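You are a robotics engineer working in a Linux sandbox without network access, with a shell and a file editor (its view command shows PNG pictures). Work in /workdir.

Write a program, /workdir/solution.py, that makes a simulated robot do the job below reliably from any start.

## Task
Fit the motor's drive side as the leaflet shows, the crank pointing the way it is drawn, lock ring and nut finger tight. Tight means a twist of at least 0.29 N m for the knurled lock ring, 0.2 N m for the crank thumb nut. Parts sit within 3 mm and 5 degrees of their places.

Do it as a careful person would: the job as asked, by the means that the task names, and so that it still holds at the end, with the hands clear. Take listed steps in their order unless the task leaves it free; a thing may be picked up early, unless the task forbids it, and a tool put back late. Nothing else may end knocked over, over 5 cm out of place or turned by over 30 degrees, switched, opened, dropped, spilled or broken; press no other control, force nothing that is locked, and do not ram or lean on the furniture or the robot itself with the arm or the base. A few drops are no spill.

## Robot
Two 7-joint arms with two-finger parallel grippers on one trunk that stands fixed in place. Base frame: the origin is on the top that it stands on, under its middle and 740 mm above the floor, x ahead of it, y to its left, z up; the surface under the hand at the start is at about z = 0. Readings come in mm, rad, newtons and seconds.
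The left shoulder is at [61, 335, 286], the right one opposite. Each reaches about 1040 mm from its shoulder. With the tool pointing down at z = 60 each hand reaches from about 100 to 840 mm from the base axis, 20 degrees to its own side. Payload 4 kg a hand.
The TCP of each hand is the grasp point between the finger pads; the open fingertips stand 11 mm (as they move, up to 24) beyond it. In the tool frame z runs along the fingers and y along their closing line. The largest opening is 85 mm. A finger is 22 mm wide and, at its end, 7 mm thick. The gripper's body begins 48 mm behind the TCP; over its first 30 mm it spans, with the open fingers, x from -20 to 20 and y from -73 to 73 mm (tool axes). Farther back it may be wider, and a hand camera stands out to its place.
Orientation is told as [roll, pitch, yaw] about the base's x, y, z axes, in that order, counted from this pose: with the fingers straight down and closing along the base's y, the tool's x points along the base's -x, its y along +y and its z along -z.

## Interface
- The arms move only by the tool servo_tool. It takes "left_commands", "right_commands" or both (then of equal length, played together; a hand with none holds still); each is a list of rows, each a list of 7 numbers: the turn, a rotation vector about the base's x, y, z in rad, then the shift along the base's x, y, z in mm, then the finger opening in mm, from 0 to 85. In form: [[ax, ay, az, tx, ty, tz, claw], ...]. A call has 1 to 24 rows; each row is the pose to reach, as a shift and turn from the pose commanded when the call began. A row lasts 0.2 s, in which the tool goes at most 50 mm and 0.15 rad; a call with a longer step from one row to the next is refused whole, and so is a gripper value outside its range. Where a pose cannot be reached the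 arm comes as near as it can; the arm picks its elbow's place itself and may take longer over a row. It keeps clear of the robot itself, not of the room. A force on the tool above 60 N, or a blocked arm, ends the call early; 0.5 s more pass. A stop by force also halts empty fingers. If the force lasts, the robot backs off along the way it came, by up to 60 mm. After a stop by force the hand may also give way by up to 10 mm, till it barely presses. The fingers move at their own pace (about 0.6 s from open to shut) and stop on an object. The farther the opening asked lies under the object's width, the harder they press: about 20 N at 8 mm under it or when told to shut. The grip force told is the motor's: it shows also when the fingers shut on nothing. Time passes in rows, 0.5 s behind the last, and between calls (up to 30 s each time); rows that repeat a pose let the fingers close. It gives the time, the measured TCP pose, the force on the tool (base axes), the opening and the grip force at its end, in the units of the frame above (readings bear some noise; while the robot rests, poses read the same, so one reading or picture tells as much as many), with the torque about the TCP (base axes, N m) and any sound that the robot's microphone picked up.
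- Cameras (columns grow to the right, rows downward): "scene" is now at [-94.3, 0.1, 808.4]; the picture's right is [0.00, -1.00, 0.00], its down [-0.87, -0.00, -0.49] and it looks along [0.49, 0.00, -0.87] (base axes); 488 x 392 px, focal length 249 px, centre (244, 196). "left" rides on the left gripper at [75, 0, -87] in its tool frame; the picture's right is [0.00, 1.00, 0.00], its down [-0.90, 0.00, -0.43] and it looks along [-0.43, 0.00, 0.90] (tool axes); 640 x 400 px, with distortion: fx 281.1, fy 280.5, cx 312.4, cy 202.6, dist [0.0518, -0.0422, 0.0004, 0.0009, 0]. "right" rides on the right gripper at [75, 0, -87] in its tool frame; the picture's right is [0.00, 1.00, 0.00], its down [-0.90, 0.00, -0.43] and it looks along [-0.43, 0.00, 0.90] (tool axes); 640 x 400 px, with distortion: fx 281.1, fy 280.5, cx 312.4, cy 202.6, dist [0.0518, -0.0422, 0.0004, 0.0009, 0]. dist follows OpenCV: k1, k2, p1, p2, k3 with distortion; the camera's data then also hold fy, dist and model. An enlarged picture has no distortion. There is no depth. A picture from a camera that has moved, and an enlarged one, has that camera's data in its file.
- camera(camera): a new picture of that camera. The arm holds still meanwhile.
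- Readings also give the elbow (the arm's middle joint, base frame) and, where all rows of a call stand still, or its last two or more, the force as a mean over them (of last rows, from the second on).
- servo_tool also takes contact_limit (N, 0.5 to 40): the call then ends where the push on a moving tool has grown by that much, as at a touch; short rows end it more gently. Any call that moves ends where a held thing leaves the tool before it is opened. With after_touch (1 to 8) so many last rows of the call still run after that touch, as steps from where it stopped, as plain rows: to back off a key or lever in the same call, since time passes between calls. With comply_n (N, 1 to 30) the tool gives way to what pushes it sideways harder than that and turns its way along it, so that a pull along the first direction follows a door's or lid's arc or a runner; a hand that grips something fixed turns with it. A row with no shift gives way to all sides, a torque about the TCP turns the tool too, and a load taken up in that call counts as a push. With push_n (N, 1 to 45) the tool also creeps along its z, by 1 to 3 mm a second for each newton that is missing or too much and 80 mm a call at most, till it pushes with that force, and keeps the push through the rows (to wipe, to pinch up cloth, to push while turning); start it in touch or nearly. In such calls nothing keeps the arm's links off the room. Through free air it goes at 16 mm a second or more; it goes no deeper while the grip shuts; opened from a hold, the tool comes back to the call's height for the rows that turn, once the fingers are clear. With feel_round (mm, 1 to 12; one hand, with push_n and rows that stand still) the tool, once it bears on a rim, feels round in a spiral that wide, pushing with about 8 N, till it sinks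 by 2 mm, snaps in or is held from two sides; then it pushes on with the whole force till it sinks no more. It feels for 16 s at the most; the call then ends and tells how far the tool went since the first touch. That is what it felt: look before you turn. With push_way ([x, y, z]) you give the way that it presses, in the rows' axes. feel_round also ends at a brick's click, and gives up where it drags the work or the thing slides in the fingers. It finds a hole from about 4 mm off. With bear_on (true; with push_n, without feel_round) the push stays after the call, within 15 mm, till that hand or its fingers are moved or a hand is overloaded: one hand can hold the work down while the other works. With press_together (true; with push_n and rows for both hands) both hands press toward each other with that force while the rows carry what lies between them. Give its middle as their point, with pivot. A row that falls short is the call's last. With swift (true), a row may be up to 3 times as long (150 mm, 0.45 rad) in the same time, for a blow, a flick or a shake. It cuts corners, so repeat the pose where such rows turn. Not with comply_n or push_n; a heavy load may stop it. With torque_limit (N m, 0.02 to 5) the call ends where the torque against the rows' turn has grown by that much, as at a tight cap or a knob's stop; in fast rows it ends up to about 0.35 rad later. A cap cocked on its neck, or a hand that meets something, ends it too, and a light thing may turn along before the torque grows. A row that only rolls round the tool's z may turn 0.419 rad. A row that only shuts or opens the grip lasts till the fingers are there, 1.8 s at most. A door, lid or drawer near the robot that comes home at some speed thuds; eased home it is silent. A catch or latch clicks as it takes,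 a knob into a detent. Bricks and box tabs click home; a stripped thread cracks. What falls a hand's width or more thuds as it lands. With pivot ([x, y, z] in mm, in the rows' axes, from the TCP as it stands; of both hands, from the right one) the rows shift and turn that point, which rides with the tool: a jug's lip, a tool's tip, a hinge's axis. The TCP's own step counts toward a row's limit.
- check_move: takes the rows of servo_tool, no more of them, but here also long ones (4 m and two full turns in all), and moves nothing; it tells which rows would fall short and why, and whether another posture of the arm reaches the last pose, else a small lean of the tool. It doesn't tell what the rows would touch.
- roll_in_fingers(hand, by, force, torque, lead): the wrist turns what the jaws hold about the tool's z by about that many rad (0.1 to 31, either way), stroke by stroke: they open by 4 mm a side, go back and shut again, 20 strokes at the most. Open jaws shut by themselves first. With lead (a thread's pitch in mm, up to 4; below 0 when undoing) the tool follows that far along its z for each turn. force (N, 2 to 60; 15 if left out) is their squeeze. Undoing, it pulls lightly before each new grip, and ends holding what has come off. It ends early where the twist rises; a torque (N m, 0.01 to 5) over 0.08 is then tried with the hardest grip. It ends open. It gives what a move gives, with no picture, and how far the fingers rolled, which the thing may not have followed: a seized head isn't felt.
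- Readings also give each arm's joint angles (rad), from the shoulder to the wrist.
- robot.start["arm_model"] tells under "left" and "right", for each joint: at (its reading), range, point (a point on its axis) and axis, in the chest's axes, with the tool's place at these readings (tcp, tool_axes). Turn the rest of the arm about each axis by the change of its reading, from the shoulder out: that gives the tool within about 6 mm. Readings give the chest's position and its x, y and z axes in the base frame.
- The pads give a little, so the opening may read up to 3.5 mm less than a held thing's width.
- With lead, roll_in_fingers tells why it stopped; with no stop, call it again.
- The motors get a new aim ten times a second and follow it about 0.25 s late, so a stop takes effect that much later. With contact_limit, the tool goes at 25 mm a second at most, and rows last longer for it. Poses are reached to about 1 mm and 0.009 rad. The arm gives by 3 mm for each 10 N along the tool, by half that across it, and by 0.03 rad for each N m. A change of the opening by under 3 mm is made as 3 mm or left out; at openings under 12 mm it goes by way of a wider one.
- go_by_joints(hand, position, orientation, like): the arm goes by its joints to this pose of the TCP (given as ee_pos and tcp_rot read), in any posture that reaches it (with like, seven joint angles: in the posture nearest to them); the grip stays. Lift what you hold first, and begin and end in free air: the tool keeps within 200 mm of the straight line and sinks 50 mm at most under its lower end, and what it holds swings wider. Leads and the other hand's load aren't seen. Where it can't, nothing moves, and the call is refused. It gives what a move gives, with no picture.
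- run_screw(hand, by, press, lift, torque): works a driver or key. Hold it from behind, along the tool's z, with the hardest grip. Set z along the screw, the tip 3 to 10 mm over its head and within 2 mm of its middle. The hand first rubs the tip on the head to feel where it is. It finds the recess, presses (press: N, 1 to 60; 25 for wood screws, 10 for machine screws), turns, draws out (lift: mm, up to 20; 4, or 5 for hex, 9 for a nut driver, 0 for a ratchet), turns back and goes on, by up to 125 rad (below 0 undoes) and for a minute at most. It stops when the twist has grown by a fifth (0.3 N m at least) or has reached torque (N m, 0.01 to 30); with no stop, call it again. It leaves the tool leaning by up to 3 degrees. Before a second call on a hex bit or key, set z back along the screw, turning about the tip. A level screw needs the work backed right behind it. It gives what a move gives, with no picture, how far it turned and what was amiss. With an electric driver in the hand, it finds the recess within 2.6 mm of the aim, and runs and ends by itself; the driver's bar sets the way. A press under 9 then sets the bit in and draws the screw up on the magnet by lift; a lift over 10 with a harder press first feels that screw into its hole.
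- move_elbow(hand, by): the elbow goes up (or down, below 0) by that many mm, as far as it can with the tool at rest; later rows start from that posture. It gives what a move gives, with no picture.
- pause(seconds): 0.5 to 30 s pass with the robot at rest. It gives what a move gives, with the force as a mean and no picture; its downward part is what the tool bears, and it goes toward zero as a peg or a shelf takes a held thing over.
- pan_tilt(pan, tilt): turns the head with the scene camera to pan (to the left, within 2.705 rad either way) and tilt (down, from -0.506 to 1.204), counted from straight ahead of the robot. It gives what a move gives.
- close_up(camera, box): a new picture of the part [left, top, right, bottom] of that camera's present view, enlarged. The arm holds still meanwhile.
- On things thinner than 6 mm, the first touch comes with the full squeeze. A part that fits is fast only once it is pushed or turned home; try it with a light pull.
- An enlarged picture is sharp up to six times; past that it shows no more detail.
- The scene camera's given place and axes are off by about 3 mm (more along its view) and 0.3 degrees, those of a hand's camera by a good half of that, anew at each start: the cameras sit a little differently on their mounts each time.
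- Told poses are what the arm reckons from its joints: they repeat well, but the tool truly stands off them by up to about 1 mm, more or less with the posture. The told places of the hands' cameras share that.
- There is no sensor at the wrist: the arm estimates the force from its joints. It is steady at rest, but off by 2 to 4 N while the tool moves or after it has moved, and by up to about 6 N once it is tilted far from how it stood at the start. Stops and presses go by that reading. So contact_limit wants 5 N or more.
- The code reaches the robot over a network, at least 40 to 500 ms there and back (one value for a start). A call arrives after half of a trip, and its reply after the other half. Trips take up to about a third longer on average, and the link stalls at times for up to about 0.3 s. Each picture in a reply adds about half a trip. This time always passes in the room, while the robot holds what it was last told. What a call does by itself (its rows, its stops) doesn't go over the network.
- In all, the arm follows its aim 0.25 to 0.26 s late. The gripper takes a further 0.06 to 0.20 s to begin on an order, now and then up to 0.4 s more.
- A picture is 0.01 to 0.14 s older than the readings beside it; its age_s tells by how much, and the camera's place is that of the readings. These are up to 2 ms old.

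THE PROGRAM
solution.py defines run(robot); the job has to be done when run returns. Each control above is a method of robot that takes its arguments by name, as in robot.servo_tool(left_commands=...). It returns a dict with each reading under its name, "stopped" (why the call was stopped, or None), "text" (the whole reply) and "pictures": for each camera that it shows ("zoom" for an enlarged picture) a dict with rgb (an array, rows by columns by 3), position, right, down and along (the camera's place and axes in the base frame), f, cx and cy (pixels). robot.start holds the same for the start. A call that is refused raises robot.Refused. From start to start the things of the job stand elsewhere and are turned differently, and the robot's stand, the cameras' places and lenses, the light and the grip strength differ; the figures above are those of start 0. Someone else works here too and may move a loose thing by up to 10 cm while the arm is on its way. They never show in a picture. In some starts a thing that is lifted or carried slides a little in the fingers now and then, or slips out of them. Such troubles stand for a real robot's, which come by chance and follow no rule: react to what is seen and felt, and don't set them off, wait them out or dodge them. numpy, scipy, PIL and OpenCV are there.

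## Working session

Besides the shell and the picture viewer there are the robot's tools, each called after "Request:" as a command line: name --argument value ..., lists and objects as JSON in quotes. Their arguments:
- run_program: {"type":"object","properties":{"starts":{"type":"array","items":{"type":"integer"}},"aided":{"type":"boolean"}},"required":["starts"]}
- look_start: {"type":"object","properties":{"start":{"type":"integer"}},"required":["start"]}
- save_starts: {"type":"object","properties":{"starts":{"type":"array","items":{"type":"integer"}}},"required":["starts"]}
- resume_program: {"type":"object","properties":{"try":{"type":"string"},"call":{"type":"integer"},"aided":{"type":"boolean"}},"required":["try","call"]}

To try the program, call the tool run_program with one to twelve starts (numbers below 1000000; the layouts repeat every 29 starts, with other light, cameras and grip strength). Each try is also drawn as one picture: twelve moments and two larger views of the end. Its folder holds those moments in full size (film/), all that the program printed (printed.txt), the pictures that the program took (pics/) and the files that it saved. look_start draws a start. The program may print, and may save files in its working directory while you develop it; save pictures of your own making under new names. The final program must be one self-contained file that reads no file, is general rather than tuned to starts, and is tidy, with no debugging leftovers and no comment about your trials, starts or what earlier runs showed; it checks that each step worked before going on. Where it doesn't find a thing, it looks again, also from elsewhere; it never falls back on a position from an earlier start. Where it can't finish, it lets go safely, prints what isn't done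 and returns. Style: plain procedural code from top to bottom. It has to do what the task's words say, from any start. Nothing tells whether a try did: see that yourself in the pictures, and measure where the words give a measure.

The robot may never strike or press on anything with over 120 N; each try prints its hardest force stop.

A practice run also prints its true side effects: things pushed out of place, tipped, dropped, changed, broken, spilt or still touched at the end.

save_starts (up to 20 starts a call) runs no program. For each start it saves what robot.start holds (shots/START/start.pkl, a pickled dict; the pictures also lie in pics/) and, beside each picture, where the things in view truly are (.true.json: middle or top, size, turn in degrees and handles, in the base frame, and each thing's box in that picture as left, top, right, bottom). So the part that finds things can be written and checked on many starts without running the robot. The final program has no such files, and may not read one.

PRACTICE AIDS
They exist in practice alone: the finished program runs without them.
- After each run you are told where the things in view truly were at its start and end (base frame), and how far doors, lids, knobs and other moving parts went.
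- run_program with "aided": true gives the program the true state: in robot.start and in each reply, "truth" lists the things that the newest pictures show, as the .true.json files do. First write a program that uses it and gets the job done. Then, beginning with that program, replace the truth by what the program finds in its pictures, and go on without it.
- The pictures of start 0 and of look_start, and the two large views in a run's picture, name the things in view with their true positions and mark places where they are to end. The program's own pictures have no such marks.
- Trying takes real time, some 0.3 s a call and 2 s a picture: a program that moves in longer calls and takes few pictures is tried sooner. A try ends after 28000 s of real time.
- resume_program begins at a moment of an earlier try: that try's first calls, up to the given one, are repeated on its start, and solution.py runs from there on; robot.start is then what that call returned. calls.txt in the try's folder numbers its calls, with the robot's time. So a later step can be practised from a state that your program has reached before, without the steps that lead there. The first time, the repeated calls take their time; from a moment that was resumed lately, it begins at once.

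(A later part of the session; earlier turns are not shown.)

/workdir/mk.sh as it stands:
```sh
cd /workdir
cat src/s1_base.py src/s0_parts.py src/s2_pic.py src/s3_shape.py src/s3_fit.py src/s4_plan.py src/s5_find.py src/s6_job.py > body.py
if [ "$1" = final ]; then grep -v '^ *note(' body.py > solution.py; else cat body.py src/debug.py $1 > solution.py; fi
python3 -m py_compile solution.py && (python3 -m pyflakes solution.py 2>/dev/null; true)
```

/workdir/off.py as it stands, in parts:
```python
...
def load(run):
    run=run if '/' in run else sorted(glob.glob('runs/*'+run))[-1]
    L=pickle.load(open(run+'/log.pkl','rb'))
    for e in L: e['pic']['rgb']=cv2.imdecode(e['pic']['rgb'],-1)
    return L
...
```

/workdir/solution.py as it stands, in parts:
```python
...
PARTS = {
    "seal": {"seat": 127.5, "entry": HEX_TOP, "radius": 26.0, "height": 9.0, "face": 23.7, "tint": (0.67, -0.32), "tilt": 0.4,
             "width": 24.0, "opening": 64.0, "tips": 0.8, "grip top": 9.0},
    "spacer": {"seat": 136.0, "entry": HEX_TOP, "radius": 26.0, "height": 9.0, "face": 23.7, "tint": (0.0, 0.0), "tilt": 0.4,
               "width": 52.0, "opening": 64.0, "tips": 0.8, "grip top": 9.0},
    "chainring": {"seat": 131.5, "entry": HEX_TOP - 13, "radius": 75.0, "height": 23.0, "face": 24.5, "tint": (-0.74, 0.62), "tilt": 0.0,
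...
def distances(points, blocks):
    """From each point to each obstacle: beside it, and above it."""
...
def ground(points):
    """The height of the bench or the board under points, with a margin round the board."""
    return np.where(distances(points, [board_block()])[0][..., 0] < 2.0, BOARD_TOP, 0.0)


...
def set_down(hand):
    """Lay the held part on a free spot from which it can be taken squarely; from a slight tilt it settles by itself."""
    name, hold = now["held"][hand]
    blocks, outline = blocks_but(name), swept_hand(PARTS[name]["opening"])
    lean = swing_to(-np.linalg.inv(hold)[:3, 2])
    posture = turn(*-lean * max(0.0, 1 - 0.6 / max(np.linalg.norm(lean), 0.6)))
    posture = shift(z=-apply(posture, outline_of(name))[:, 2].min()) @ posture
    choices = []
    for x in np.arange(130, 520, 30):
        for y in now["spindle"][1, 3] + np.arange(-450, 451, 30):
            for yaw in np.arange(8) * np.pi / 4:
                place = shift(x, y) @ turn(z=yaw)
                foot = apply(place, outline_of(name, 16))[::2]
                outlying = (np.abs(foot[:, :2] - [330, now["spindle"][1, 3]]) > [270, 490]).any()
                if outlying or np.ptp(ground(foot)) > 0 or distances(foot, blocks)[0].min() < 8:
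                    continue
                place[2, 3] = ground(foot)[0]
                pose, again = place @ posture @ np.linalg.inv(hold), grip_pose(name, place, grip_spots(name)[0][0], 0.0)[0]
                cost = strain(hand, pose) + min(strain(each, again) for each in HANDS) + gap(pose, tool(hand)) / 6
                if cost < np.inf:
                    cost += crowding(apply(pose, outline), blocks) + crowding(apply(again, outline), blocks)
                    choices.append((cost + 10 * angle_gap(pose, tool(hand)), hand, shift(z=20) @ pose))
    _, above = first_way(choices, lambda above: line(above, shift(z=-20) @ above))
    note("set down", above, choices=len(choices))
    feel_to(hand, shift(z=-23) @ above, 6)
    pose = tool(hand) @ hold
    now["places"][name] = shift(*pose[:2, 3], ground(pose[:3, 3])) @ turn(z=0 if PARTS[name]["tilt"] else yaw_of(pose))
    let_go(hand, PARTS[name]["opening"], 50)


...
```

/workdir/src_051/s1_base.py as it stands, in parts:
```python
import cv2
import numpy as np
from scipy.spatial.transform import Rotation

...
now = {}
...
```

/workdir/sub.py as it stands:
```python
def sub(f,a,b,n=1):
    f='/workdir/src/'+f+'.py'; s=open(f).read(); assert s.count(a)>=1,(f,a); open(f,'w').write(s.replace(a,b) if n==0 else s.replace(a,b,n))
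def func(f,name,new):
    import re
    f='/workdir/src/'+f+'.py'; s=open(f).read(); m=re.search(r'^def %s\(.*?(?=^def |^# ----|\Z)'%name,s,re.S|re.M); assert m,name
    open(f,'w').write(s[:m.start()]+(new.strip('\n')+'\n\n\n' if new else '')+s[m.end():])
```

```bash
cd /workdir && cat src/s5_find.py; sed -n 1,109p src/s6_job.py
```

```text
# ---------------------------------------------------------------- finding things

def tints(picture):
    """Red and blue against green, as logarithms, with the camera's cast taken out."""
    if "tints" not in picture:
        logs = np.log(cv2.GaussianBlur(picture["rgb"].astype(np.float32), (0, 0), 0.8) + 4)
        ratios = logs[..., [0, 2]] - logs[..., 1:2]
        picture["tints"] = ratios - np.median(ratios, (0, 1))
    return picture["tints"]


def has_tint(name, ratios):
    return np.linalg.norm(ratios - PARTS[name]["tint"], axis=-1) < 0.22 + 0.25 * np.linalg.norm(PARTS[name]["tint"])


def right_colour(picture, name, pose):
    """Whether a part has its colour at this pose: on its top face, or on its wall, since the top may shine."""
    part = PARTS[name]
    for ring in [rim(part["face"], part["height"] - 0.3)] + [rim(part["radius"], part["height"] / 2)] * any(part["tint"]):
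        points = apply(pose, seen_edges(picture, ring, pose)[0])
        if len(points) > 8 and has_tint(name, sample(tints(picture), project(picture, points)[None])[0]).mean() > 0.35:
            return True
    return False


def from_above(picture, height):
    """The picture redrawn as if its camera looked straight down."""
    size = np.array(picture["rgb"].shape[1::-1])
    middle, eye = on_level(picture, size / 2, height), picture["position"]
    corners = np.array([on_level(picture, size * corner, height) for corner in ((0, 0), (0, 1), (1, 0), (1, 1))])
    scale = pixels_per_mm(picture, middle)
    low, high = np.maximum(corners.min(0), middle - 400 / scale), np.minimum(corners.max(0), middle + 400 / scale)
    x, y = np.meshgrid(np.arange(high[0], low[0], -1 / scale), np.arange(high[1], low[1], -1 / scale), indexing="ij")
    pixels = project(picture, np.dstack([x, y, np.full_like(x, height)])).astype(np.float32)
    return {"rgb": cv2.remap(picture["rgb"], pixels, None, cv2.INTER_LINEAR, borderMode=cv2.BORDER_REFLECT),
            "within": ((pixels > 2) & (pixels < size - 3)).all(2), "source": picture, "low": low, "high": high,
            "position": eye, "right": np.array([0, -1.0, 0]), "down": np.array([-1.0, 0, 0]), "along": np.array([0, 0, -1.0]),
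            "f": scale * (eye[2] - height), "cx": (high[1] - eye[1]) * scale + 0.5, "cy": (high[0] - eye[0]) * scale + 0.5}


def uncovered(view, blocks):
    """The pixels of a view that show none of these obstacles."""
    free = view["within"].astype(np.uint8)
    for x, y, yaw, half_x, half_y, radius, top in blocks:
        corners = apply(shift(x, y) @ turn(z=yaw), [(a * half_x, b * half_y, 0) for a in (-1, 1) for b in (-1, 1)])
        outline = np.vstack([drum(corner, radius + 2, 0, top if top < 0.6 * view["position"][2] else 0) for corner in corners])
        cv2.fillConvexPoly(free, cv2.convexHull(project(view, outline).astype(np.int32)), 0)
    return free


def middle_of(name):
    return np.array([PARTS[name].get("length", 0) / 2, 0, PARTS[name]["height"] / 2])


def postures(name):
    """The turns in which a part may lie."""
    if name in SPOKED or name == "crank":
        return [turn(z=yaw) for yaw in np.radians(np.arange(0, 60 if name in SPOKED else 360, 3))]
    return [np.eye(4)] + [turn(tilt * np.cos(way), tilt * np.sin(way)) for way in np.arange(8) * np.pi / 4
                          for tilt in PARTS[name]["tilt"] * np.array([0.5, 1.0])]


def sweep(view, model, poses, heed, blur):
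    """Slide poses, given about the origin, over all of a view from above."""
    counts = np.ceil((view["high"] - view["low"])[:2] / (0.3 * view["position"][2])).astype(int)
    cell = (view["high"] - view["low"])[:2] / counts
    found = []
    for index in np.ndindex(*counts):
        x, y = view["low"][:2] + cell * (np.array(index) + 0.5)
        (left, top), (right, bottom) = np.maximum(project(view, [[x + cell[0] / 2, y + cell[1] / 2, poses[0][2, 3]],
                                                                 [x - cell[0] / 2, y - cell[1] / 2, poses[0][2, 3]]]), 0).astype(int)
        if heed[top:bottom, left:right].any():
            found += slide(view, model, [shift(x, y) @ pose for pose in poses], cell.max() / 2, blur, heed[..., None])[:4]
    return sorted(found, key=lambda pair: -pair[0])


def is_new(name, pose):
    """Whether a find is neither another known thing nor at a place that close looks have shown to be empty."""
    others = [now["spindle"]] + [place for other, place in now["places"].items() if other != name]
    return (min(np.linalg.norm((pose - other)[:2, 3]) for other in others) > 15
            and sum(other == name and gap(pose, place) < 15 for other, place in now["empty places"]) < 2)


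def search(name, views, height, blocks):
    """The likeliest pose of a part at about this height and beside these obstacles, and how well it fits the views."""
    poses = [shift(z=height + PARTS[name]["height"] / 2) @ posture @ shift(*-middle_of(name)) for posture in postures(name)]
    best = None, 0.0
    for view in views:
        coloured = cv2.morphologyEx(has_tint(name, tints(view)).astype(np.uint8), cv2.MORPH_OPEN, np.ones((2, 2)))
        heed = cv2.dilate(coloured & uncovered(view, blocks), np.ones((7, 7)))
        for _, pose in sweep(view, SHAPES[name], poses, heed, 1.3 if PARTS[name]["tilt"] else 1.8)[:6]:
            pose, share = refine([view["source"]], SHAPES[name], pose, [6, 6, 4, 0.1, 0.1, 0.1], (2.5, 2, 1.5, 1, 0.7, 0.5))
            if share > best[1] and is_new(name, pose) and right_colour(view["source"], name, pose):
                best = pose, share
    return best


def find_motor():
    """Find the spindle with the head's camera; its x is the way that the crank is to point."""
    poses = [turn(z=yaw) for yaw in np.radians(np.arange(0, 360, 6))]
    for pan in (None, 0.0, 0.5, -0.5):
        if pan is not None:
            now["lenses"]["scene"] = call("pan_tilt", pan=pan, tilt=1.0)["pictures"]["scene"]
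        view = from_above(look("scene", drum((380, 500 * (pan or 0)), 340, PLATE_TOP, PLATE_TOP)), PLATE_TOP)
        for _, pose in sweep(view, SHAPES["motor"], poses, view["within"], 3.0)[:3]:
            pose = shift(*pose[:2, 3]) @ turn(z=yaw_of(pose))
            picture = look("scene", drum(pose[:2, 3], 130, PLATE_TOP, STUD_TOP))
            pose, share = match(picture, SHAPES["motor"], [pose @ turn(z=yaw) for yaw in np.radians(np.arange(-8, 9, 2))],
                                25, [5, 5, 1, 0.002, 0.002, 0.05])
            note("motor", pose, share)
            if share > 0.35:
                now["spindle"] = shift(*pose[:2, 3]) @ turn(z=yaw_of(pose))
                return
    raise Trouble("the motor is not to be seen")


def calibrate(hand):
    """Look at the spindle from two opposite sides: the mean is its place, half the difference the camera's error."""
    now["camera error"][hand] = np.zeros(3)
    bearing = to_polar(hand, shift(*now["spindle"][:2, 3]) @ DOWN)[1]
    seen = []
    for side in np.array([1, -1]) * (np.sign(present_polar(hand)[3]) or 1):
        first_way([(0, hand, shift(*now["spindle"][:2, 3], OVER_SPINDLE) @ turn(z=bearing - side * np.pi / 2) @ DOWN)])
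        picture = look(hand, drum(now["spindle"][:2, 3], 55, PLATE_TOP, STUD_TOP))
        pose = now["spindle"]
        for reach in (16, 4):
            pose, share = match(picture, SHAPES["motor"], [pose @ shift(z=z) for z in (0, -3, 3)], reach, [5, 5, 5, 0.002, 0.002, 0.03])
        note("calibrate " + hand, pose, share)
        if share < 0.3:
            raise Trouble("the %s hand does not see the spindle" % hand)
        seen.append(pose)
    place = (seen[0][:2, 3] + seen[1][:2, 3]) / 2
    now["camera error"][hand] = tool(hand)[:3, :3].T @ [*(place - seen[1][:2, 3]), -(seen[0][2, 3] + seen[1][2, 3]) / 2]
    now["camera error"]["scene"][:2] += place - now["spindle"][:2, 3]
    now["spindle"] = now["spindle by"][hand] = shift(*place) @ turn(z=yaw_of(seen[0]) + wrap(yaw_of(seen[1]) - yaw_of(seen[0])) / 2)
    note("spindle " + hand, now["spindle"], error=now["camera error"][hand])


def look_down(hand, height):
    """Two pictures of what lies under a hand at this height."""
    depth = tool(hand)[2, 3] - height
    return [look(hand, apply(tool(hand), drum((10, side * 0.4 * depth), 0.55 * depth, depth, depth))) for side in (-1, 1)]


def outlooks():
    """Sets of pictures, and whether they are of the motor's top: from the head, then from the hands at more and more places."""
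    spindle_x, spindle_y = now["spindle"][:2, 3]
    for hand in HANDS:
        park(hand)
    yield [look("scene", drum((275, spindle_y + 25 + side * 240), 260, 0, 20)) for side in (-1, 1)], False
    for hand in HANDS:
        yield look_down(hand, 0), False
    for x, aside, yaw in ((spindle_x, 0, 1), (300, 200, -1), (280, 380, 1), (450, 200, 1), (230, 30, 1), (450, 380, -1)):
        for hand in HANDS:
            pose = shift(x, spindle_y + SIDE[hand] * aside, 330) @ turn(z=yaw * SIDE[hand] * np.pi / 2) @ DOWN
            try:
                first_way([(strain(hand, pose), hand, pose)])
            except Trouble:
                continue
            yield look_down(hand, 0 if aside else PLATE_TOP), not aside


def survey(wanted):
    """Find where the loose parts lie now. Look on until the wanted ones are found, later also on top of other things."""
    missing = [name for name in FINDING_ORDER if name not in now["fitted"]]
    known, now["places"] = now["places"], {}
    for count, (pictures, on_motor) in enumerate(outlooks()):
        height = PLATE_TOP + 20 * ("chainring" in now["fitted"]) if on_motor else BOARD_TOP / 2
        views = [from_above(picture, height + BOARD_TOP / 2) for picture in pictures]
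        for name in [name for name in missing if name in wanted or count < 3]:
            blocks = blocks_but(name) if count < 3 else [] if on_motor else motor_blocks() + room_blocks()
            pose, share = search(name, views, height, blocks)
            note("survey " + name, pose, share, name=name, count=count)
            if share > (0.45 if count > 2 else 0.33 if name == "spacer" else 0.38):
                middle = apply(pose, middle_of(name))
                if not on_motor:
                    middle[2] = ground(apply(pose, outline_of(name))).max() + middle_of(name)[2]
                now["places"][name] = shift(*middle) @ turn(z=0 if PARTS[name]["tilt"] else yaw_of(pose)) @ shift(*-middle_of(name))
                missing.remove(name)
        if not set(missing) & set(wanted):
            break
    now["places"].update({name: known[name] for name in missing if name in known})


def upside_down(picture, name, pose):
    """Whether the nut shows the boss that belongs under it, or the crank lacks the lettering of its upper face."""
    if name == "nut":
        return refine([picture], post(8.2, 13.7, 17.6), pose, [0.5, 0.5, 1, 0.01, 0.01, 0.01], (0.7, 0.5, 0.35, 0.25))[1] > 0.33
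    if name == "crank":
        along, across = np.meshgrid(np.arange(56, 104, 0.25), np.arange(-3, 3.1, 0.5))
        strip = sample(picture["rgb"], project(picture, apply(pose, np.dstack([along, across, np.full_like(along, 16)]))))
        shade = np.log(strip.mean((0, 2)) + 10)[None]
        return np.median(np.abs(cv2.GaussianBlur(shade, (0, 0), 2) - cv2.GaussianBlur(shade, (0, 0), 8))[0, 40:-40]) < 0.012
    return False


def sight(hand, name, pose, margin):
    """A close look at a part that should lie near this pose; gives its true pose."""
    picture = look(hand, apply(pose, outline_of(name, margin)))
    model, middle = SHAPES[name], shift(*apply(pose, middle_of(name)))
    if PARTS[name]["tilt"]:
        poses = [middle @ posture @ shift(*-middle_of(name)) for posture in postures(name)]
        flat = match(picture, model, [shift(z=z) @ poses[0] for z in (0, -5, 5, 11, 18)], margin, [5, 5, 5, 0.01, 0.01, 0.01])
        tilted = match(picture, model, [pose] + poses + [shift(z=12) @ each for each in poses], margin, [5, 5, 5, 0.15, 0.15, 0.15])
        pose, share = tilted if tilted[1] > 1.35 * flat[1] else flat
        pose = shift(*pose[:3, 3]) @ turn(*swing_to(pose[:3, 2]))
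    else:
        turns = [turn(z=yaw) @ turn(slant, pitch) for yaw in np.radians([0, -2, 2, -4, 4])
                 for pitch in (0, -0.07, 0.07, -0.16, 0.16) for slant in (0, -0.16, 0.16)]
        about = pose @ shift(*middle_of(name))
        pose, share = match(picture, model, [about @ each @ shift(*-middle_of(name)) for each in turns], margin,
                            [5, 5, 6, 0.06, 0.06, 0.06])
    note("sight " + name, pose, share, name=name, colour=right_colour(picture, name, pose))
    if share < 0.33 or not right_colour(picture, name, pose):
        now["empty places"].append((name, now["places"].pop(name)))
        survey([name])
        raise Trouble("the %s is not where it was" % name)
    ends = apply(pose, [[0, 0, 0], [PARTS[name].get("length", 0), 0, 0]])
    inside = distances(ends.mean(0), [board_block()])[0][0]
    level = BOARD_TOP * (inside < 0 if abs(inside) > 8 else ends[:, 2].mean() > BOARD_TOP / 2)
    if tilt_of(pose) < 0.03 and np.abs(ends[:, 2] - level).max() < (7 if name == "nut" else 4):
        flat = shift(*on_level(picture, project(picture, pose[:3, 3]), level)) @ turn(z=yaw_of(pose))
        pose = refine([picture], model, flat, [3, 3, 0.01, 1e-4, 1e-4, 1e-4 if PARTS[name]["tilt"] else 0.03])[0]
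    now["places"][name] = pose
    now["upside down"] = upside_down(picture, name, pose)
    return pose


# ---------------------------------------------------------------- taking and setting down

def feel_to(hand, pose, limit=7.0):
    """Go straight to a pose, but stop at a touch; tells how far short the tool stayed."""
    poses = line(tool(hand), pose, max(10.0, gap(tool(hand), pose) / 22)) + [pose]
    stopped = servo(hand, poses, contact_limit=limit)
    note("feel_to", short=gap(tool(hand), pose), stopped=(stopped or "")[:70], force=now[hand + "_ft_force"])
    return gap(tool(hand), pose)


def arrives(hand, pose):
    """Whether the tool gets to a pose by feel. It tries twice, since the arm's own motion can feel like a touch."""
    return any(feel_to(hand, pose) < 3.5 for _ in range(2))


def round_width(name):
    """The width of a part in the fingers while it is not squashed."""
    return 2 * PARTS[name]["radius"] if name == "seal" else PARTS[name]["width"]


def grips(hand, name):
    return now[hand + "_grasp_force"] > 2.2 and now[hand + "_opening"] > PARTS[name]["width"] - 5


def still_held(hand):
    name = now["held"][hand][0]
    if not grips(hand, name):
        raise Trouble("the %s slipped out" % name)


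def squeezed_seal(hand):
    """The seal gives in the grip; it springs round again once it is on the spindle."""
    return now["held"][hand][0] == "seal" and now[hand + "_opening"] < 48


def let_go(hand, opening, rise):
    set_claw(hand, opening)
    now["held"][hand] = None
    move(hand, shift(z=rise) @ tool(hand))


def hover(name, pose):
    """Bring a hand to where it can look at a part on its way to the best grip."""
    now["claw"] = {hand: PARTS[name]["opening"] for hand in HANDS}
    choices = [(cost, hand, grip @ shift(z=-LOOK_BACK)) for cost, hand, grip in grip_choices(name, pose)]
    hand, back = first_way(choices, lambda back: line(back, back @ shift(z=LOOK_BACK)))
    note("hover " + hand, back, best=min(c[0] for c in choices), lean=np.degrees(tilt_of(back)), elbow=elbow_aside(hand))
    return hand, back @ shift(z=LOOK_BACK)


def take(name):
    """Grip a part and lift it; tells with which hand."""
    hand, _ = hover(name, now["places"][name])
    seen = sight(hand, name, now["places"][name], 25)
    for _ in range(3):
        planned = seen
        hand, grip = hover(name, planned)
        follow(hand, line(tool(hand), grip @ shift(z=-45)) + [grip @ shift(z=-45)])
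        seen = sight(hand, name, planned, 10)
        if gap(seen, planned) < 4 and angle_gap(seen, planned) < 0.1:
            break
    grip = seen @ np.linalg.inv(planned) @ grip
    now["failed grips"].append((hand, grip))
    move(hand, grip @ shift(z=-25))
    if not arrives(hand, grip):
        raise Trouble("the fingers met something beside the %s" % name)
    hold = np.linalg.inv(tool(hand)) @ seen
    set_claw(hand, PARTS[name]["width"] - 11)
    note("shut", opening=now[hand + "_opening"], force=now[hand + "_grasp_force"])
    if not grips(hand, name) or now[hand + "_opening"] > round_width(name) + 6:
        set_claw(hand, PARTS[name]["opening"])
        raise Trouble("the fingers did not get the %s" % name)
    now["held"][hand] = name, hold
    now["failed grips"].pop()
    del now["places"][name]
    move(hand, shift(z=50 if fit_for_fitting(hand) else 20) @ tool(hand), 15)
    return hand


def check_hold(hand):
    """See how the part really sits in the fingers: they keep it centred, but it may slide or tip between them."""
    still_held(hand)
    if squeezed_seal(hand):
        return
    name, hold = now["held"][hand]
    pads, inside = tool(hand) @ shift(z=18), shift(z=-18) @ hold
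    model = placed(inside, SHAPES[name])
    picture = look(hand, apply(tool(hand) @ hold, outline_of(name, 8)))
    picture["screens"] = placed(now["spindle"], SHAPES["motor"])["solids"]
    kept = max((refine([picture], model, pose, [1, 1, 2.5, 0.01, 0.02, 0.02], prior=pads)
                for _, pose in slide(picture, model, [pads, shift(z=-4) @ pads], 3)), key=lambda fit: fit[1], default=(pads, 0))
    moved = match(picture, model, [shift(z=z) @ pads @ turn(y=pitch) for pitch in np.linspace(-0.3, 0.3, 13) for z in (0, -4, 4, 8)],
                  9, [3, 3, 3, 0.015, 0.04, 0.04])
    pose, share = moved if moved[1] > 1.1 * kept[1] else kept
    note("hold " + name, pose @ inside, share, name=name, kept=kept[1], moved=np.linalg.inv(pads) @ pose, pitch=np.degrees(tilt_of(np.linalg.inv(tool(hand)) @ pose @ inside)))
    if share < 0.3:
        raise Trouble("the %s is not to be seen in the fingers" % name)
    now["held"][hand] = name, np.linalg.inv(tool(hand)) @ pose @ inside


def fit_for_fitting(hand):
    name, hold = now["held"][hand]
    if name == "crank" and not (hold[0, 0] < 0 and 52 < hold[0, 3] < 92):
        return False
    return tilt_of(hold) < (0.05 if name in THREADS else 0.15 if name == "crank" else 0.1)
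```

```bash
cd /workdir && sed -n 179,505p src/s6_job.py; cat src/debug.py
```

```text
# ---------------------------------------------------------------- fitting

def seat_of(hand, name):
    return now["spindle by"][hand] @ shift(z=PARTS[name]["seat"])


def present(hand):
    """Carry the held part to just over the stud; gives its pose there, turned to suit the spindle."""
    name, hold = now["held"][hand]
    turns = 1 if name == "crank" else 6 if name in SPOKED else 24
    over = now["spindle by"][hand] @ shift(z=STUD_TOP + 12)
    goals = [over @ turn(z=2 * np.pi * k / turns) for k in range(turns)]
    choices = [(strain(hand, goal @ np.linalg.inv(hold)), hand, goal @ np.linalg.inv(hold)) for goal in goals]
    _, pose = first_way(choices, lambda pose: line(pose, shift(z=-70) @ pose))
    return pose @ hold


def spring_seal(hand, goal):
    """Ease the squeeze and pass the seal down over the stud bit by bit, so that it springs round slowly."""
    aim = shift(z=-goal[2, 3]) @ goal @ np.linalg.inv(now["held"][hand][1])
    set_claw(hand, PARTS["seal"]["width"] - 2)
    for depth in np.arange(1, 24, 2):
        feel_to(hand, shift(z=STUD_TOP - depth) @ aim)
        still_held(hand)
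        if now[hand + "_opening"] > 50:
            return check_hold(hand)
    raise Trouble("the seal has not sprung round")


def lower(hand, goal):
    """Slide the held part down the spindle, as far as the stud lets the hand go, and feel about where it catches."""
    name, hold = now["held"][hand]
    part = PARTS[name]
    nudges = [shift()] + [shift(size * np.cos(way), size * np.sin(way)) @ turn(z=0 if part["tilt"] else 0.025 * np.cos(3 * way))
                          for size in (1.0, 2.0) for way in np.arange(6) * np.pi / 3]
    nudge, rise, push = shift(), 0, 7
    while nudges and push < 30:
        aim = shift(z=-goal[2, 3]) @ goal @ nudge @ np.linalg.inv(hold)
        end = max(part["seat"] - 1, LOWEST_OVER_STUD - aim[2, 3])
        move(hand, shift(z=(tool(hand) @ hold)[2, 3] + rise) @ aim)
        feel_to(hand, shift(z=end) @ aim, push)
        check_hold(hand)
        hold, rise = now["held"][hand][1], 3
        pose = tool(hand) @ hold
        note("lowered", pose, end=end)
        if pose[2, 3] > part["entry"] - 2 or tilt_of(pose) > 0.09:
            nudge = nudges.pop(0)
        elif name in THREADS or pose[2, 3] < end + 3.5:
            return
        else:
            push += 8
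    if not nudges:
        raise Trouble("the %s does not go onto the spindle" % name)


def roll(hand, name, by, twist, force=60):
    """Turn a threaded part in the fingers; tells how far they rolled and whether the wrist felt this twist."""
    reply = call("roll_in_fingers", hand=hand, by=float(by), force=force, torque=twist, lead=THREADS[name]["pitch"])
    note("roll", tool(hand), ask=twist, rolled=reply["fingers rolled"], stopped=reply["stopped"], yaw=_yaw(hand, name))
    now["held"][hand], now["claw"][hand] = None, PARTS[name]["opening"]
    return reply["fingers rolled"], "rose to the torque" in (reply["stopped"] or "")


def screw_down(hand, name):
    """Run a threaded part down and tighten it well beyond what is asked, or else as far as the fingers can."""
    grip, hold = tool(hand), now["held"][hand][1]
    twist, per_mm = THREADS[name]["twist"], 2 * np.pi / THREADS[name]["pitch"]
    travel = max((grip @ hold)[2, 3] - PARTS[name]["seat"], 0) * per_mm
    total, stops = 0.0, 0
    for _ in range(14):
        rolled, felt = roll(hand, name, np.clip(travel - total + 4, 5, 31), twist + 0.2 * (total < travel + 14),
                            20 if total < travel - 3 else 60)
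        total, stops = total + rolled, stops + felt
        if stops >= (2 if total < travel + 35 else 1) and felt:
            return
        place = shift(*now["spindle by"][hand][:2, 3], grip[2, 3] - min(total, travel) / per_mm)
        feel_to(hand, place @ turn(z=yaw_of(tool(hand) @ DOWN)) @ DOWN)
    raise Trouble("the %s does not get tight" % name)


def look_on_spindle(name):
    """Bring an open hand over the spindle; gives the hand and its picture of where a part would be."""
    now["claw"] = dict.fromkeys(HANDS, 85.0)
    views = [(hand, now["spindle by"][hand] @ shift(z=OVER_SPINDLE + 10) @ spot @ DOWN)
             for hand in HANDS for spot, cost in grip_spots(name) if cost == 0]
    hand, _ = first_way([(strain(hand, pose) + gap(pose, tool(hand)) / 10, hand, pose) for hand, pose in views])
    set_claw(hand, 85)
    spindle = now["spindle by"][hand]
    picture = look(hand, np.vstack([apply(spindle @ shift(z=z), outline_of(name, 6)) for z in (PARTS[name]["seat"], STUD_TOP - 10)]))
    picture["screens"] = placed(spindle, SHAPES["motor"])["solids"]
    return hand, picture


def hanging_poses(name):
    """How a part may hang on the spindle, in the spindle's frame."""
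    part = PARTS[name]
    turns = postures(name)
    if name == "crank":
        turns = [turn(z=yaw) @ turn(y=droop) for yaw in np.radians(np.arange(-9, 10, 3)) for droop in (0, 0.07, 0.15, 0.25, 0.35, 0.5, 0.62)]
    elif part["tilt"]:
        turns = [np.eye(4)] + [turn(z=way) @ shift(0.6 * part["radius"] * tilt ** 2) @ turn(y=tilt) @ turn(z=-way)
                               for tilt in (0.15, 0.3, 0.45, 0.6, 0.75) for way in np.linspace(0, 2 * np.pi, int(40 * tilt), False)]
    return [shift(z=z + part["height"] / 2) @ each @ shift(z=-part["height"] / 2)
            for z in np.arange(part["seat"], STUD_TOP + 3, 6) for each in turns if z > part["entry"] - 16 or tilt_of(each) < 0.2]


def pose_on_spindle(hand, name, picture):
    """The pose of a part on the spindle, or None if it is not there."""
    spin = 0.001 if PARTS[name]["tilt"] else 0.03
    pose, share = refine([picture], SHAPES[name], seat_of(hand, name), [0.5, 0.5, 2, 0.01, 0.06 if name == "crank" else 0.01, spin])
    poses = [now["spindle by"][hand] @ each for each in hanging_poses(name)]
    fits = [(pose, 1.25 * share)] + [refine([picture], SHAPES[name], each, [2, 2, 3, 0.08, 0.08, spin])
                                     for _, each in slide(picture, SHAPES[name], poses, 4)[:16]]
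    fits = [fit for fit in fits if fit[0][2, 3] > PARTS[name]["seat"] - 5 and right_colour(picture, name, fit[0])]
    note("on spindle " + name, *max(fits, key=lambda fit: fit[1], default=(None, 0.0)), name=name, home=share)
    pose, share = max(fits, key=lambda fit: fit[1], default=(None, 0.0))
    return pose if share > 0.45 else None


def is_home(hand, name, pose):
    """The first three parts need only lie well down the hexagon: the guard presses them home."""
    seat = seat_of(hand, name)
    if name in ("seal", "spacer", "chainring"):
        return pose[2, 3] - seat[2, 3] < 12
    turned = 0 if PARTS[name]["tilt"] else abs(wrap(yaw_of(pose) - yaw_of(seat), 2 * np.pi if name == "crank" else np.pi / 3))
    return pose[2, 3] - seat[2, 3] < 3 and tilt_of(pose) < (0.11 if name == "crank" else 0.07) and turned < 0.08


def take_again(hand, name, pose):
    """Grip a part that hangs on the spindle at the ends of the line about which it is tipped, and set it level.

    Gives its pose then, turned to suit the spindle.
    """
    part, spindle = PARTS[name], now["spindle by"][hand]
    width = round_width(name)
    middle, choices = shift(*apply(pose, middle_of(name))), []
    for spot in [spot for spot, cost in grip_spots(name) if cost == 0]:
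        for upright in (0, 0.5, 1) if part["tilt"] else (0,):
            grip = (middle @ turn(*-upright * swing_to(pose[:3, 2])) @ np.linalg.inv(middle)
                    @ pose @ spot @ shift(z=part["tips"] + tip_reach(width)) @ DOWN)
            grip[2, 3] = max(grip[2, 3], LOWEST_OVER_STUD)
            choices.append((strain(hand, grip) + 500 * abs(pose[2, :3] @ spot[:3, 1]) + 10 * upright, hand, shift(z=80) @ grip))
    now["claw"][hand] = width + 16
    _, above = first_way(choices, lambda above: line(above, shift(z=-80) @ above))
    if not arrives(hand, shift(z=-80) @ above):
        raise Trouble("the fingers met something beside the %s" % name)
    now["held"][hand] = name, np.linalg.inv(tool(hand)) @ pose
    set_claw(hand, width - 11)
    note("again", tool(hand), opening=now[hand + "_opening"], force=now[hand + "_grasp_force"])
    if abs(now[hand + "_opening"] - width) > 5:
        now["held"][hand] = None
        raise Trouble("the fingers did not get the %s" % name)
    check_hold(hand)
    hold = now["held"][hand][1]
    pose = tool(hand) @ hold
    period = 2 * np.pi if name == "crank" else np.pi / 3 if name in SPOKED else 0.01
    screwed_on = name in THREADS and tilt_of(pose) < 0.1
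    goal = (shift(*spindle[:2, 3], pose[2, 3] if screwed_on else max(pose[2, 3], part["entry"] + 3))
            @ turn(z=yaw_of(pose) - wrap(yaw_of(pose) - yaw_of(spindle), period)))
    if not screwed_on:
        servo(hand, [step @ np.linalg.inv(hold) for step in line(pose, goal, 2.0) + [goal]][-24:], contact_limit=15)
        check_hold(hand)
    return goal


def put_on(hand, goal):
    """Lower the held part to its seat, screw it down if it has a thread, and let go."""
    name = now["held"][hand][0]
    if squeezed_seal(hand):
        spring_seal(hand, goal)
    lower(hand, goal)
    width = now[hand + "_opening"]
    if name in THREADS:
        screw_down(hand, name)
    let_go(hand, width + 14, OVER_SPINDLE + 10 - tool(hand)[2, 3])


def fetch(name):
    """Get a loose part square and right way up into a hand, by way of a free spot if it lies awkwardly."""
    for _ in range(4):
        if name not in now["places"]:
            survey([name])
        if name not in now["places"]:
            raise Trouble("the %s is not to be seen" % name)
        hand = take(name)
        if fit_for_fitting(hand):
            check_hold(hand)
        if fit_for_fitting(hand):
            if not now["upside down"]:
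                return hand
            hand = turn_over(hand)
        set_down(hand)
    raise Trouble("the %s does not sit square in the fingers" % name)


def get_clear(hand):
    """Lift the hand and lay down what it still holds: on a free spot, or else where it is."""
    if now["held"][hand] and not grips(hand, now["held"][hand][0]):
        now["held"][hand] = None
    if not now["held"][hand] and now[hand + "_grasp_force"] > 2.2:
        set_claw(hand, min(now[hand + "_opening"] + 14, 85))
    over_motor = np.linalg.norm(tool(hand)[:2, 3] - now["spindle"][:2, 3]) < 120
    above = shift(z=max(0.0, (OVER_SPINDLE + 10 if over_motor else 110) - tool(hand)[2, 3])) @ tool(hand)
    if gap(above, tool(hand)) > 1 and feel_to(hand, above, 20) > 10:
        let_go(hand, min(now[hand + "_opening"] + 14, 85), above[2, 3] - tool(hand)[2, 3])
    if now["held"][hand]:
        try:
            set_down(hand)
        except Trouble:
            height = tool(hand)[2, 3]
            if now["held"][hand] and grips(hand, now["held"][hand][0]):
                feel_to(hand, shift(z=-height) @ tool(hand))
            let_go(hand, min(now[hand + "_opening"] + 14, 85), height - tool(hand)[2, 3])
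    if abs(elbow_aside(hand)) > 140:
        park(hand)


def fit(name):
    """Put a part in its seat. After any trouble, look where it has got to and go on from there."""
    tight = name not in THREADS
    for _ in range(14):
        try:
            for hand in HANDS:
                get_clear(hand)
            pose = None
            if name not in now["places"]:
                hand, picture = look_on_spindle(name)
                pose = pose_on_spindle(hand, name, picture)
            if pose is None:
                hand = fetch(name)
                goal = present(hand)
                check_hold(hand)
            elif tight and is_home(hand, name, pose):
                return
            else:
                goal = take_again(hand, name, pose)
            put_on(hand, goal)
            tight = True
        except Trouble as trouble:
            note("TROUBLE %s" % trouble)
            print("Trying again, as", trouble)
    raise Trouble("the %s is not in its seat" % name)


def crank_turn():
    """How far the crank under the nut is turned from the way it should point; gives the hand that looked, too."""
    hand, picture = look_on_spindle("crank")
    picture["screens"] += placed(seat_of(hand, "nut"), SHAPES["nut"])["solids"]
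    fits = [refine([picture], SHAPES["crank"], seat_of(hand, "crank") @ turn(z=yaw), [0.3, 0.3, 1, 0.005, 0.005, 0.02])
            for yaw in np.radians(np.arange(-5, 5.1, 0.7))]
    pose, share = max(fits, key=lambda fit: fit[1])
    note("crank turn", pose, share, name="crank")
    if share < 0.3:
        raise Trouble("the crank is not to be seen under the nut")
    return hand, wrap(yaw_of(pose) - yaw_of(seat_of(hand, "crank")))


def reach_down(hand, grips, opening):
    """Bring the open fingers down to one of these poses on the motor."""
    now["claw"][hand] = opening
    _, above = first_way([(strain(hand, grip), hand, shift(z=45) @ grip) for grip in grips])
    if not arrives(hand, shift(z=-45) @ above):
        raise Trouble("the fingers met something on the motor")


def centre_crank():
    """The nut drags the crank to the end of its play: push it back to the middle, and try the nut's twist again."""
    nut, pushes, felt = PARTS["nut"], 0, True
    for _ in range(7):
        hand, turned = crank_turn()
        if abs(turned) > (0.024 if pushes else 0.014):
            pushes += 1
            middle = seat_of(hand, "crank") @ turn(z=-np.sign(turned) * 0.008 * min(pushes, 3))
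            reach_down(hand, [middle @ shift(110, 0, 3 + tip_reach(24)) @ turn(z=yaw) @ DOWN for yaw in (0, np.pi)], 50.0)
            set_claw(hand, 12)
            let_go(hand, 50, 55)
        elif felt:
            return
        reach_down(hand, [seat_of(hand, "nut") @ spot @ shift(z=nut["tips"] + tip_reach(nut["width"])) @ DOWN
                          for spot, _ in grip_spots("nut")], nut["opening"])
        now["held"][hand] = "nut", np.linalg.inv(tool(hand)) @ seat_of(hand, "nut")
        _, felt = roll(hand, "nut", 3, THREADS["nut"]["twist"])
        note("nut", seat_of(hand, "nut"), name="nut")
        let_go(hand, nut["opening"], 45)
    raise Trouble("the crank is not centred under a tight nut")


def insist(step, *arguments):
    """Do a step, and after trouble get the hands clear and do it again."""
    for _ in range(2):
        try:
            return step(*arguments)
        except Trouble as trouble:
            note("TROUBLE %s" % trouble)
            print("Trying again, as", trouble)
            for hand in HANDS:
                get_clear(hand)
    return step(*arguments)


def run(robot):
    now.update(robot.start, robot=robot, lenses=dict(robot.start["pictures"]), fitted=[], places={})
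    now.update({"claw": dict.fromkeys(HANDS, 85.0), "held": dict.fromkeys(HANDS), "failed grips": [], "empty places": [],
                "start tools": {hand: tool(hand) for hand in HANDS}, "spindle by": {},
                "camera error": {camera: np.zeros(3) for camera in now["lenses"]}})
    try:
        find_motor()
        for hand in HANDS:
            raise_elbow(hand)
        for hand in HANDS:
            insist(calibrate, hand)
        insist(survey, PARTS)
        for name in PARTS:
            fit(name)
            now["fitted"].append(name)
        insist(centre_crank)
        print("The drive side is fitted and tight.")
    except Trouble as trouble:
        note("GAVE UP %s" % trouble)
        left = [name for name in PARTS if name not in now["fitted"]]
        print("Stopped, as %s. Not done: %s." % (trouble, ", ".join(left) or "the last check of crank and nut"))
    for hand in HANDS if "spindle" in now else ():
        try:
            get_clear(hand)
            park(hand)
        except Trouble as trouble:
            print("The %s hand is not out of the way, as %s." % (hand, trouble))


import pickle as _pickle, time as _time, traceback as _tb
_TRUE = {'seal':'dust seal','spacer':'chainring spacer','chainring':'dished chainring','guard':'chain guard','lock ring':'knurled lock ring','bush':'spindle bush','crank':'short crank','nut':'crank thumb nut'}
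_out = open('notes.txt', 'w'); _log = []; _t0 = _time.time()
def _f(v):
    if isinstance(v, np.ndarray) and v.shape == (4, 4):
        return "[%.1f %.1f %.1f] tilt(%.1f %.1f) yaw %.1f" % (*v[:3, 3], *np.degrees(swing_to(v[:3, 2] * np.sign(v[2, 2]))[:2]), np.degrees(yaw_of(v if v[2, 2] > 0 else v @ DOWN)))
    if isinstance(v, np.ndarray) or isinstance(v, list) and v and not isinstance(v[0], str): return str(np.round(v, 2).tolist())
    return "%.2f" % v if isinstance(v, (float, np.floating)) else str(v)
def note(*values, **named):
    try: _note(*values, **named)
    except Exception as e: print('note failed', e, file=_out)
def _note(*values, **named):
    text, values = (values[0], values[1:]) if values else (None, ())
    if text is None:
        _log.append(dict(pic={k: v for k, v in named['pic'].items()}, cam=named['cam'], t=now['t'], tool=tool(named['cam']) if named['cam'] in HANDS else None,
                         truth=now.get('truth'), notes=[], fitted=list(now['fitted']), held=dict(now['held']), spindle=now.get('spindle'), opening=now.get(named['cam'] + '_opening')))
        return
    name = named.pop('name', None); extra = ''
    if _log: _log[-1]['notes'].append((text, values, named, name))
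    for o in now.get('truth') or []:
        if name and o['name'] == _TRUE[name] and values[0] is not None:
            extra = ' | true %s t%s y%s err %s' % (o['centre'], o['tilt'], o['yaw'], np.round(apply(values[0], [74 if name == 'crank' else 0, 0, PARTS[name]['height'] / 2]) - o['centre'], 1))
    print("%.0f #%d" % (now['t'], len(_log) - 1), text, *map(_f, values), *("%s=%s" % (k, _f(v)) for k, v in named.items()), extra, flush=True, file=_out)
def _yaw(hand, name):
    if not now.get('truth'): return None
    r = now['robot'].camera(camera=hand)
    return [o['yaw'] for o in r.get('truth') or [] if o['name'] == _TRUE[name]]
_run = run
def run(robot):
    try: _run(robot)
    except Exception: _tb.print_exc(file=_out); print('CRASH', _tb.format_exc()[-150:])
    print('END fitted', len(now.get('fitted', [])), 't %.0f' % now['t'], 'real %.0f' % (_time.time() - _t0), 'cpu %.0f' % _time.process_time())
    _out.close()
    for e in _log: e['pic']['rgb'] = cv2.imencode('.png', e['pic']['rgb'])[1]
    _pickle.dump(_log, open('log.pkl', 'wb'))
```

```bash
cd /workdir && cat > e1.py <<'EOF'
from sub import *
sub('s6_job','''                outlying = (np.abs(foot[:, :2] - [330, now["spindle"][1, 3]]) > [270, 490]).any()
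                if outlying or np.ptp(ground(foot)) > 0 or distances(foot, blocks)[0].min() < 8:
''','''                outlying = (np.abs(foot[:, :2] - [330, now["spindle"][1, 3]]) > [270, 490]).any()
                room = distances(foot.reshape(-1, 12, 3).mean(1), blocks)[0].min() - PARTS[name]["radius"]
                if outlying or np.ptp(ground(foot)) > 0 or room < 24:
''')
sub('s1_base','''import cv2
import numpy as np
''','''"""Fit the drive side of a hub motor's spindle: seal, spacer, chainring, guard, lock ring, bush, crank and nut.

The motor and the parts are found by fitting their edges to the cameras' pictures. Each part is taken from the bench,
checked in the fingers, lowered over the spindle by feel, screwed down if it has a thread, and looked at in its seat.
Lengths are in mm and angles in rad; a pose is a 4 x 4 frame, and a part's frame lies in the middle of its underside.
"""
import cv2
import numpy as np
''')
EOF
python3 e1.py; sed -i 's/"""Fit the drive side of a hub motor.s spindle: /"""Fit the motor'"'"'s drive side: /' src/s1_base.py; head -8 src/s1_base.py; sh mk.sh final; python3 -m pyflakes solution.py; python3 -m pycodestyle --max-line-length=150 solution.py 2>/dev/null | head -20; awk '{ if (length($0)>135) print FILENAME": "FNR": "length($0) }' solution.py; wc solution.py; python3 -c "
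import json;d=json.load(open('start0/pics/000_scene.json'));print(d.keys())"; ls shots | head -40; cat shots/0/pics/*scene*.true.json | head -c 3000
```

```text
"""Fit the motor's drive side: seal, spacer, chainring, guard, lock ring, bush, crank and nut.

The motor and the parts are found by fitting their edges to the cameras' pictures. Each part is taken from the bench,
checked in the fingers, lowered over the spindle by feel, screwed down if it has a thread, and looked at in its seat.
Lengths are in mm and angles in rad; a pose is a 4 x 4 frame, and a part's frame lies in the middle of its underside.
"""
import cv2
import numpy as np
solution.py: 261: 137
solution.py: 269: 145
solution.py: 684: 136
solution.py: 910: 136
solution.py: 1274: 141
 1495  9634 74420 solution.py
dict_keys(['position', 'right', 'down', 'along', 'f', 'cx', 'cy', 'age_s'])
0
1
10
11
12
13
14
15
16
17
18
19
2
20
21
22
23
24
25
26
27
28
3
4
5
6
7
8
9
{"time_s": 0.0, "things": [{"name": "dust seal", "centre": [134.0, 231.0, 5.0], "size": [52.0, 52.0, 9.0], "yaw": -19.0, "tilt": 0, "foot_top_z": [0.0, 9.0], "box": [166, 247, 182, 264]}, {"name": "chainring spacer", "centre": [285.0, -140.0, 14.0], "size": [52.0, 52.0, 9.0], "yaw": -90.0, "tilt": 0, "foot_top_z": [9.0, 18.0], "box": [277, 206, 292, 220]}, {"name": "dished chainring", "centre": [400.0, 279.0, 21.0], "size": [148.0, 145.0, 23.0], "yaw": 87.0, "tilt": 0, "foot_top_z": [9.0, 32.0], "box": [151, 169, 191, 203]}, {"name": "chain guard", "centre": [361.0, -331.0, 20.0], "size": [164.0, 162.0, 22.0], "yaw": 120.0, "tilt": 0, "foot_top_z": [9.0, 31.0], "box": [313, 176, 358, 215]}, {"name": "spindle bush", "centre": [165.0, -300.0, 5.0], "size": [28.0, 28.0, 9.0], "yaw": 49.0, "tilt": 0, "foot_top_z": [0.0, 9.0], "box": [331, 243, 340, 252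]}, {"name": "short crank", "centre": [275.0, 151.0, 18.0], "size": [183.0, 35.0, 18.0], "yaw": -90.0, "tilt": 0, "foot_top_z": [9.0, 27.0], "box": [175, 209, 228, 220]}, {"name": "knurled lock ring", "centre": [127.0, -134.0, 6.0], "size": [47.0, 47.0, 11.0], "yaw": -114.0, "tilt": 0, "foot_top_z": [0.0, 11.0], "box": [279, 251, 294, 266]}, {"name": "crank thumb nut", "centre": [251.0, -9.0, 16.0], "size": [27.0, 27.0, 14.0], "yaw": -114.0, "tilt": 0, "foot_top_z": [9.0, 23.0], "box": [244, 217, 252, 225]}, {"name": "cradled motor", "centre": [405.0, -5.0, 113.0], "size": [191.0, 140.0, 207.0], "yaw": -90.0, "tilt": 0, "foot_top_z": [9.0, 216.0], "box": [220, 148, 275, 201]}, {"name": "drive kit board", "centre": [375.0, -10.0, 5.0], "size": [720.0, 270.0, 9.0], "yaw": -90.0, "tilt": 0, "foot_top_z": [0.0, 9.0], "box": [145, 162, 352, 226]}, {"name": "motor leaflet", "centre": [625.0, 256.0, 133.0], "size": [420.0, 193.0, 265.0], "yaw": -90.0, "tilt": 0, "foot_top_z": [0.0, 265.0], "box": [110, 76, 235, 159]}]}
python3.13: No module named pyflakes
```

```bash
cd /workdir && cat > lint.py <<'EOF'
import ast,sys,builtins
src=open('solution.py').read(); tree=ast.parse(src)
loads={n.id for n in ast.walk(tree) if isinstance(n,ast.Name) and isinstance(n.ctx,ast.Load)}
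top=set()
for n in tree.body:
    if isinstance(n,(ast.FunctionDef,ast.ClassDef)): top.add(n.name)
    elif isinstance(n,ast.Assign): top|={m.id for t in n.targets for m in ast.walk(t) if isinstance(m,ast.Name)}
    elif isinstance(n,(ast.Import,ast.ImportFrom)): top|={a.asname or a.name for a in n.names}
print('unused top:',top-loads)
for f in tree.body:
    if isinstance(f,ast.FunctionDef):
        st={n.id for n in ast.walk(f) if isinstance(n,ast.Name) and isinstance(n.ctx,ast.Store)}|{a.arg for n in ast.walk(f) if isinstance(n,ast.arguments) for a in n.args+([n.vararg] if n.vararg else [])+([n.kwarg] if n.kwarg else [])}|{n.name for n in ast.walk(f) if isinstance(n,ast.ExceptHandler) and n.name}
        ld={n.id for n in ast.walk(f) if isinstance(n,ast.Name) and isinstance(n.ctx,ast.Load)}
        if st-ld-{'_'}: print(f.name,'unused',st-ld-{'_'})
        if ld-st-top-set(dir(builtins)): print(f.name,'UNDEFINED',ld-st-top-set(dir(builtins)))
        if st&top: print(f.name,'shadows',st&top)
L=src.split('\n')
for i,l in enumerate(L):
    if l.startswith('# ---') and not (L[i-1]==L[i-2]=='' and L[i-3]!=''): print('blank lines at',i+1)
for i in range(len(L)-2):
    if L[i]==L[i+1]==L[i+2]=='': print('3 blanks',i+1)
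EOF
python3 lint.py; sh mk.sh
```

```text
unused top: {'run'}
to_polar shadows {'roll'}
from_polar shadows {'roll'}
upright_joints shadows {'roll'}
joined shadows {'solid'}
placed shadows {'solid'}
match shadows {'fit'}
hand_points shadows {'gap'}
strain shadows {'roll'}
feel_to unused {'stopped'}
check_hold shadows {'fit'}
pose_on_spindle shadows {'fit'}
crank_turn shadows {'fit'}
reach_down shadows {'grips'}
blank lines at 275
blank lines at 785
3 blanks 244
3 blanks 781
3 blanks 782
```

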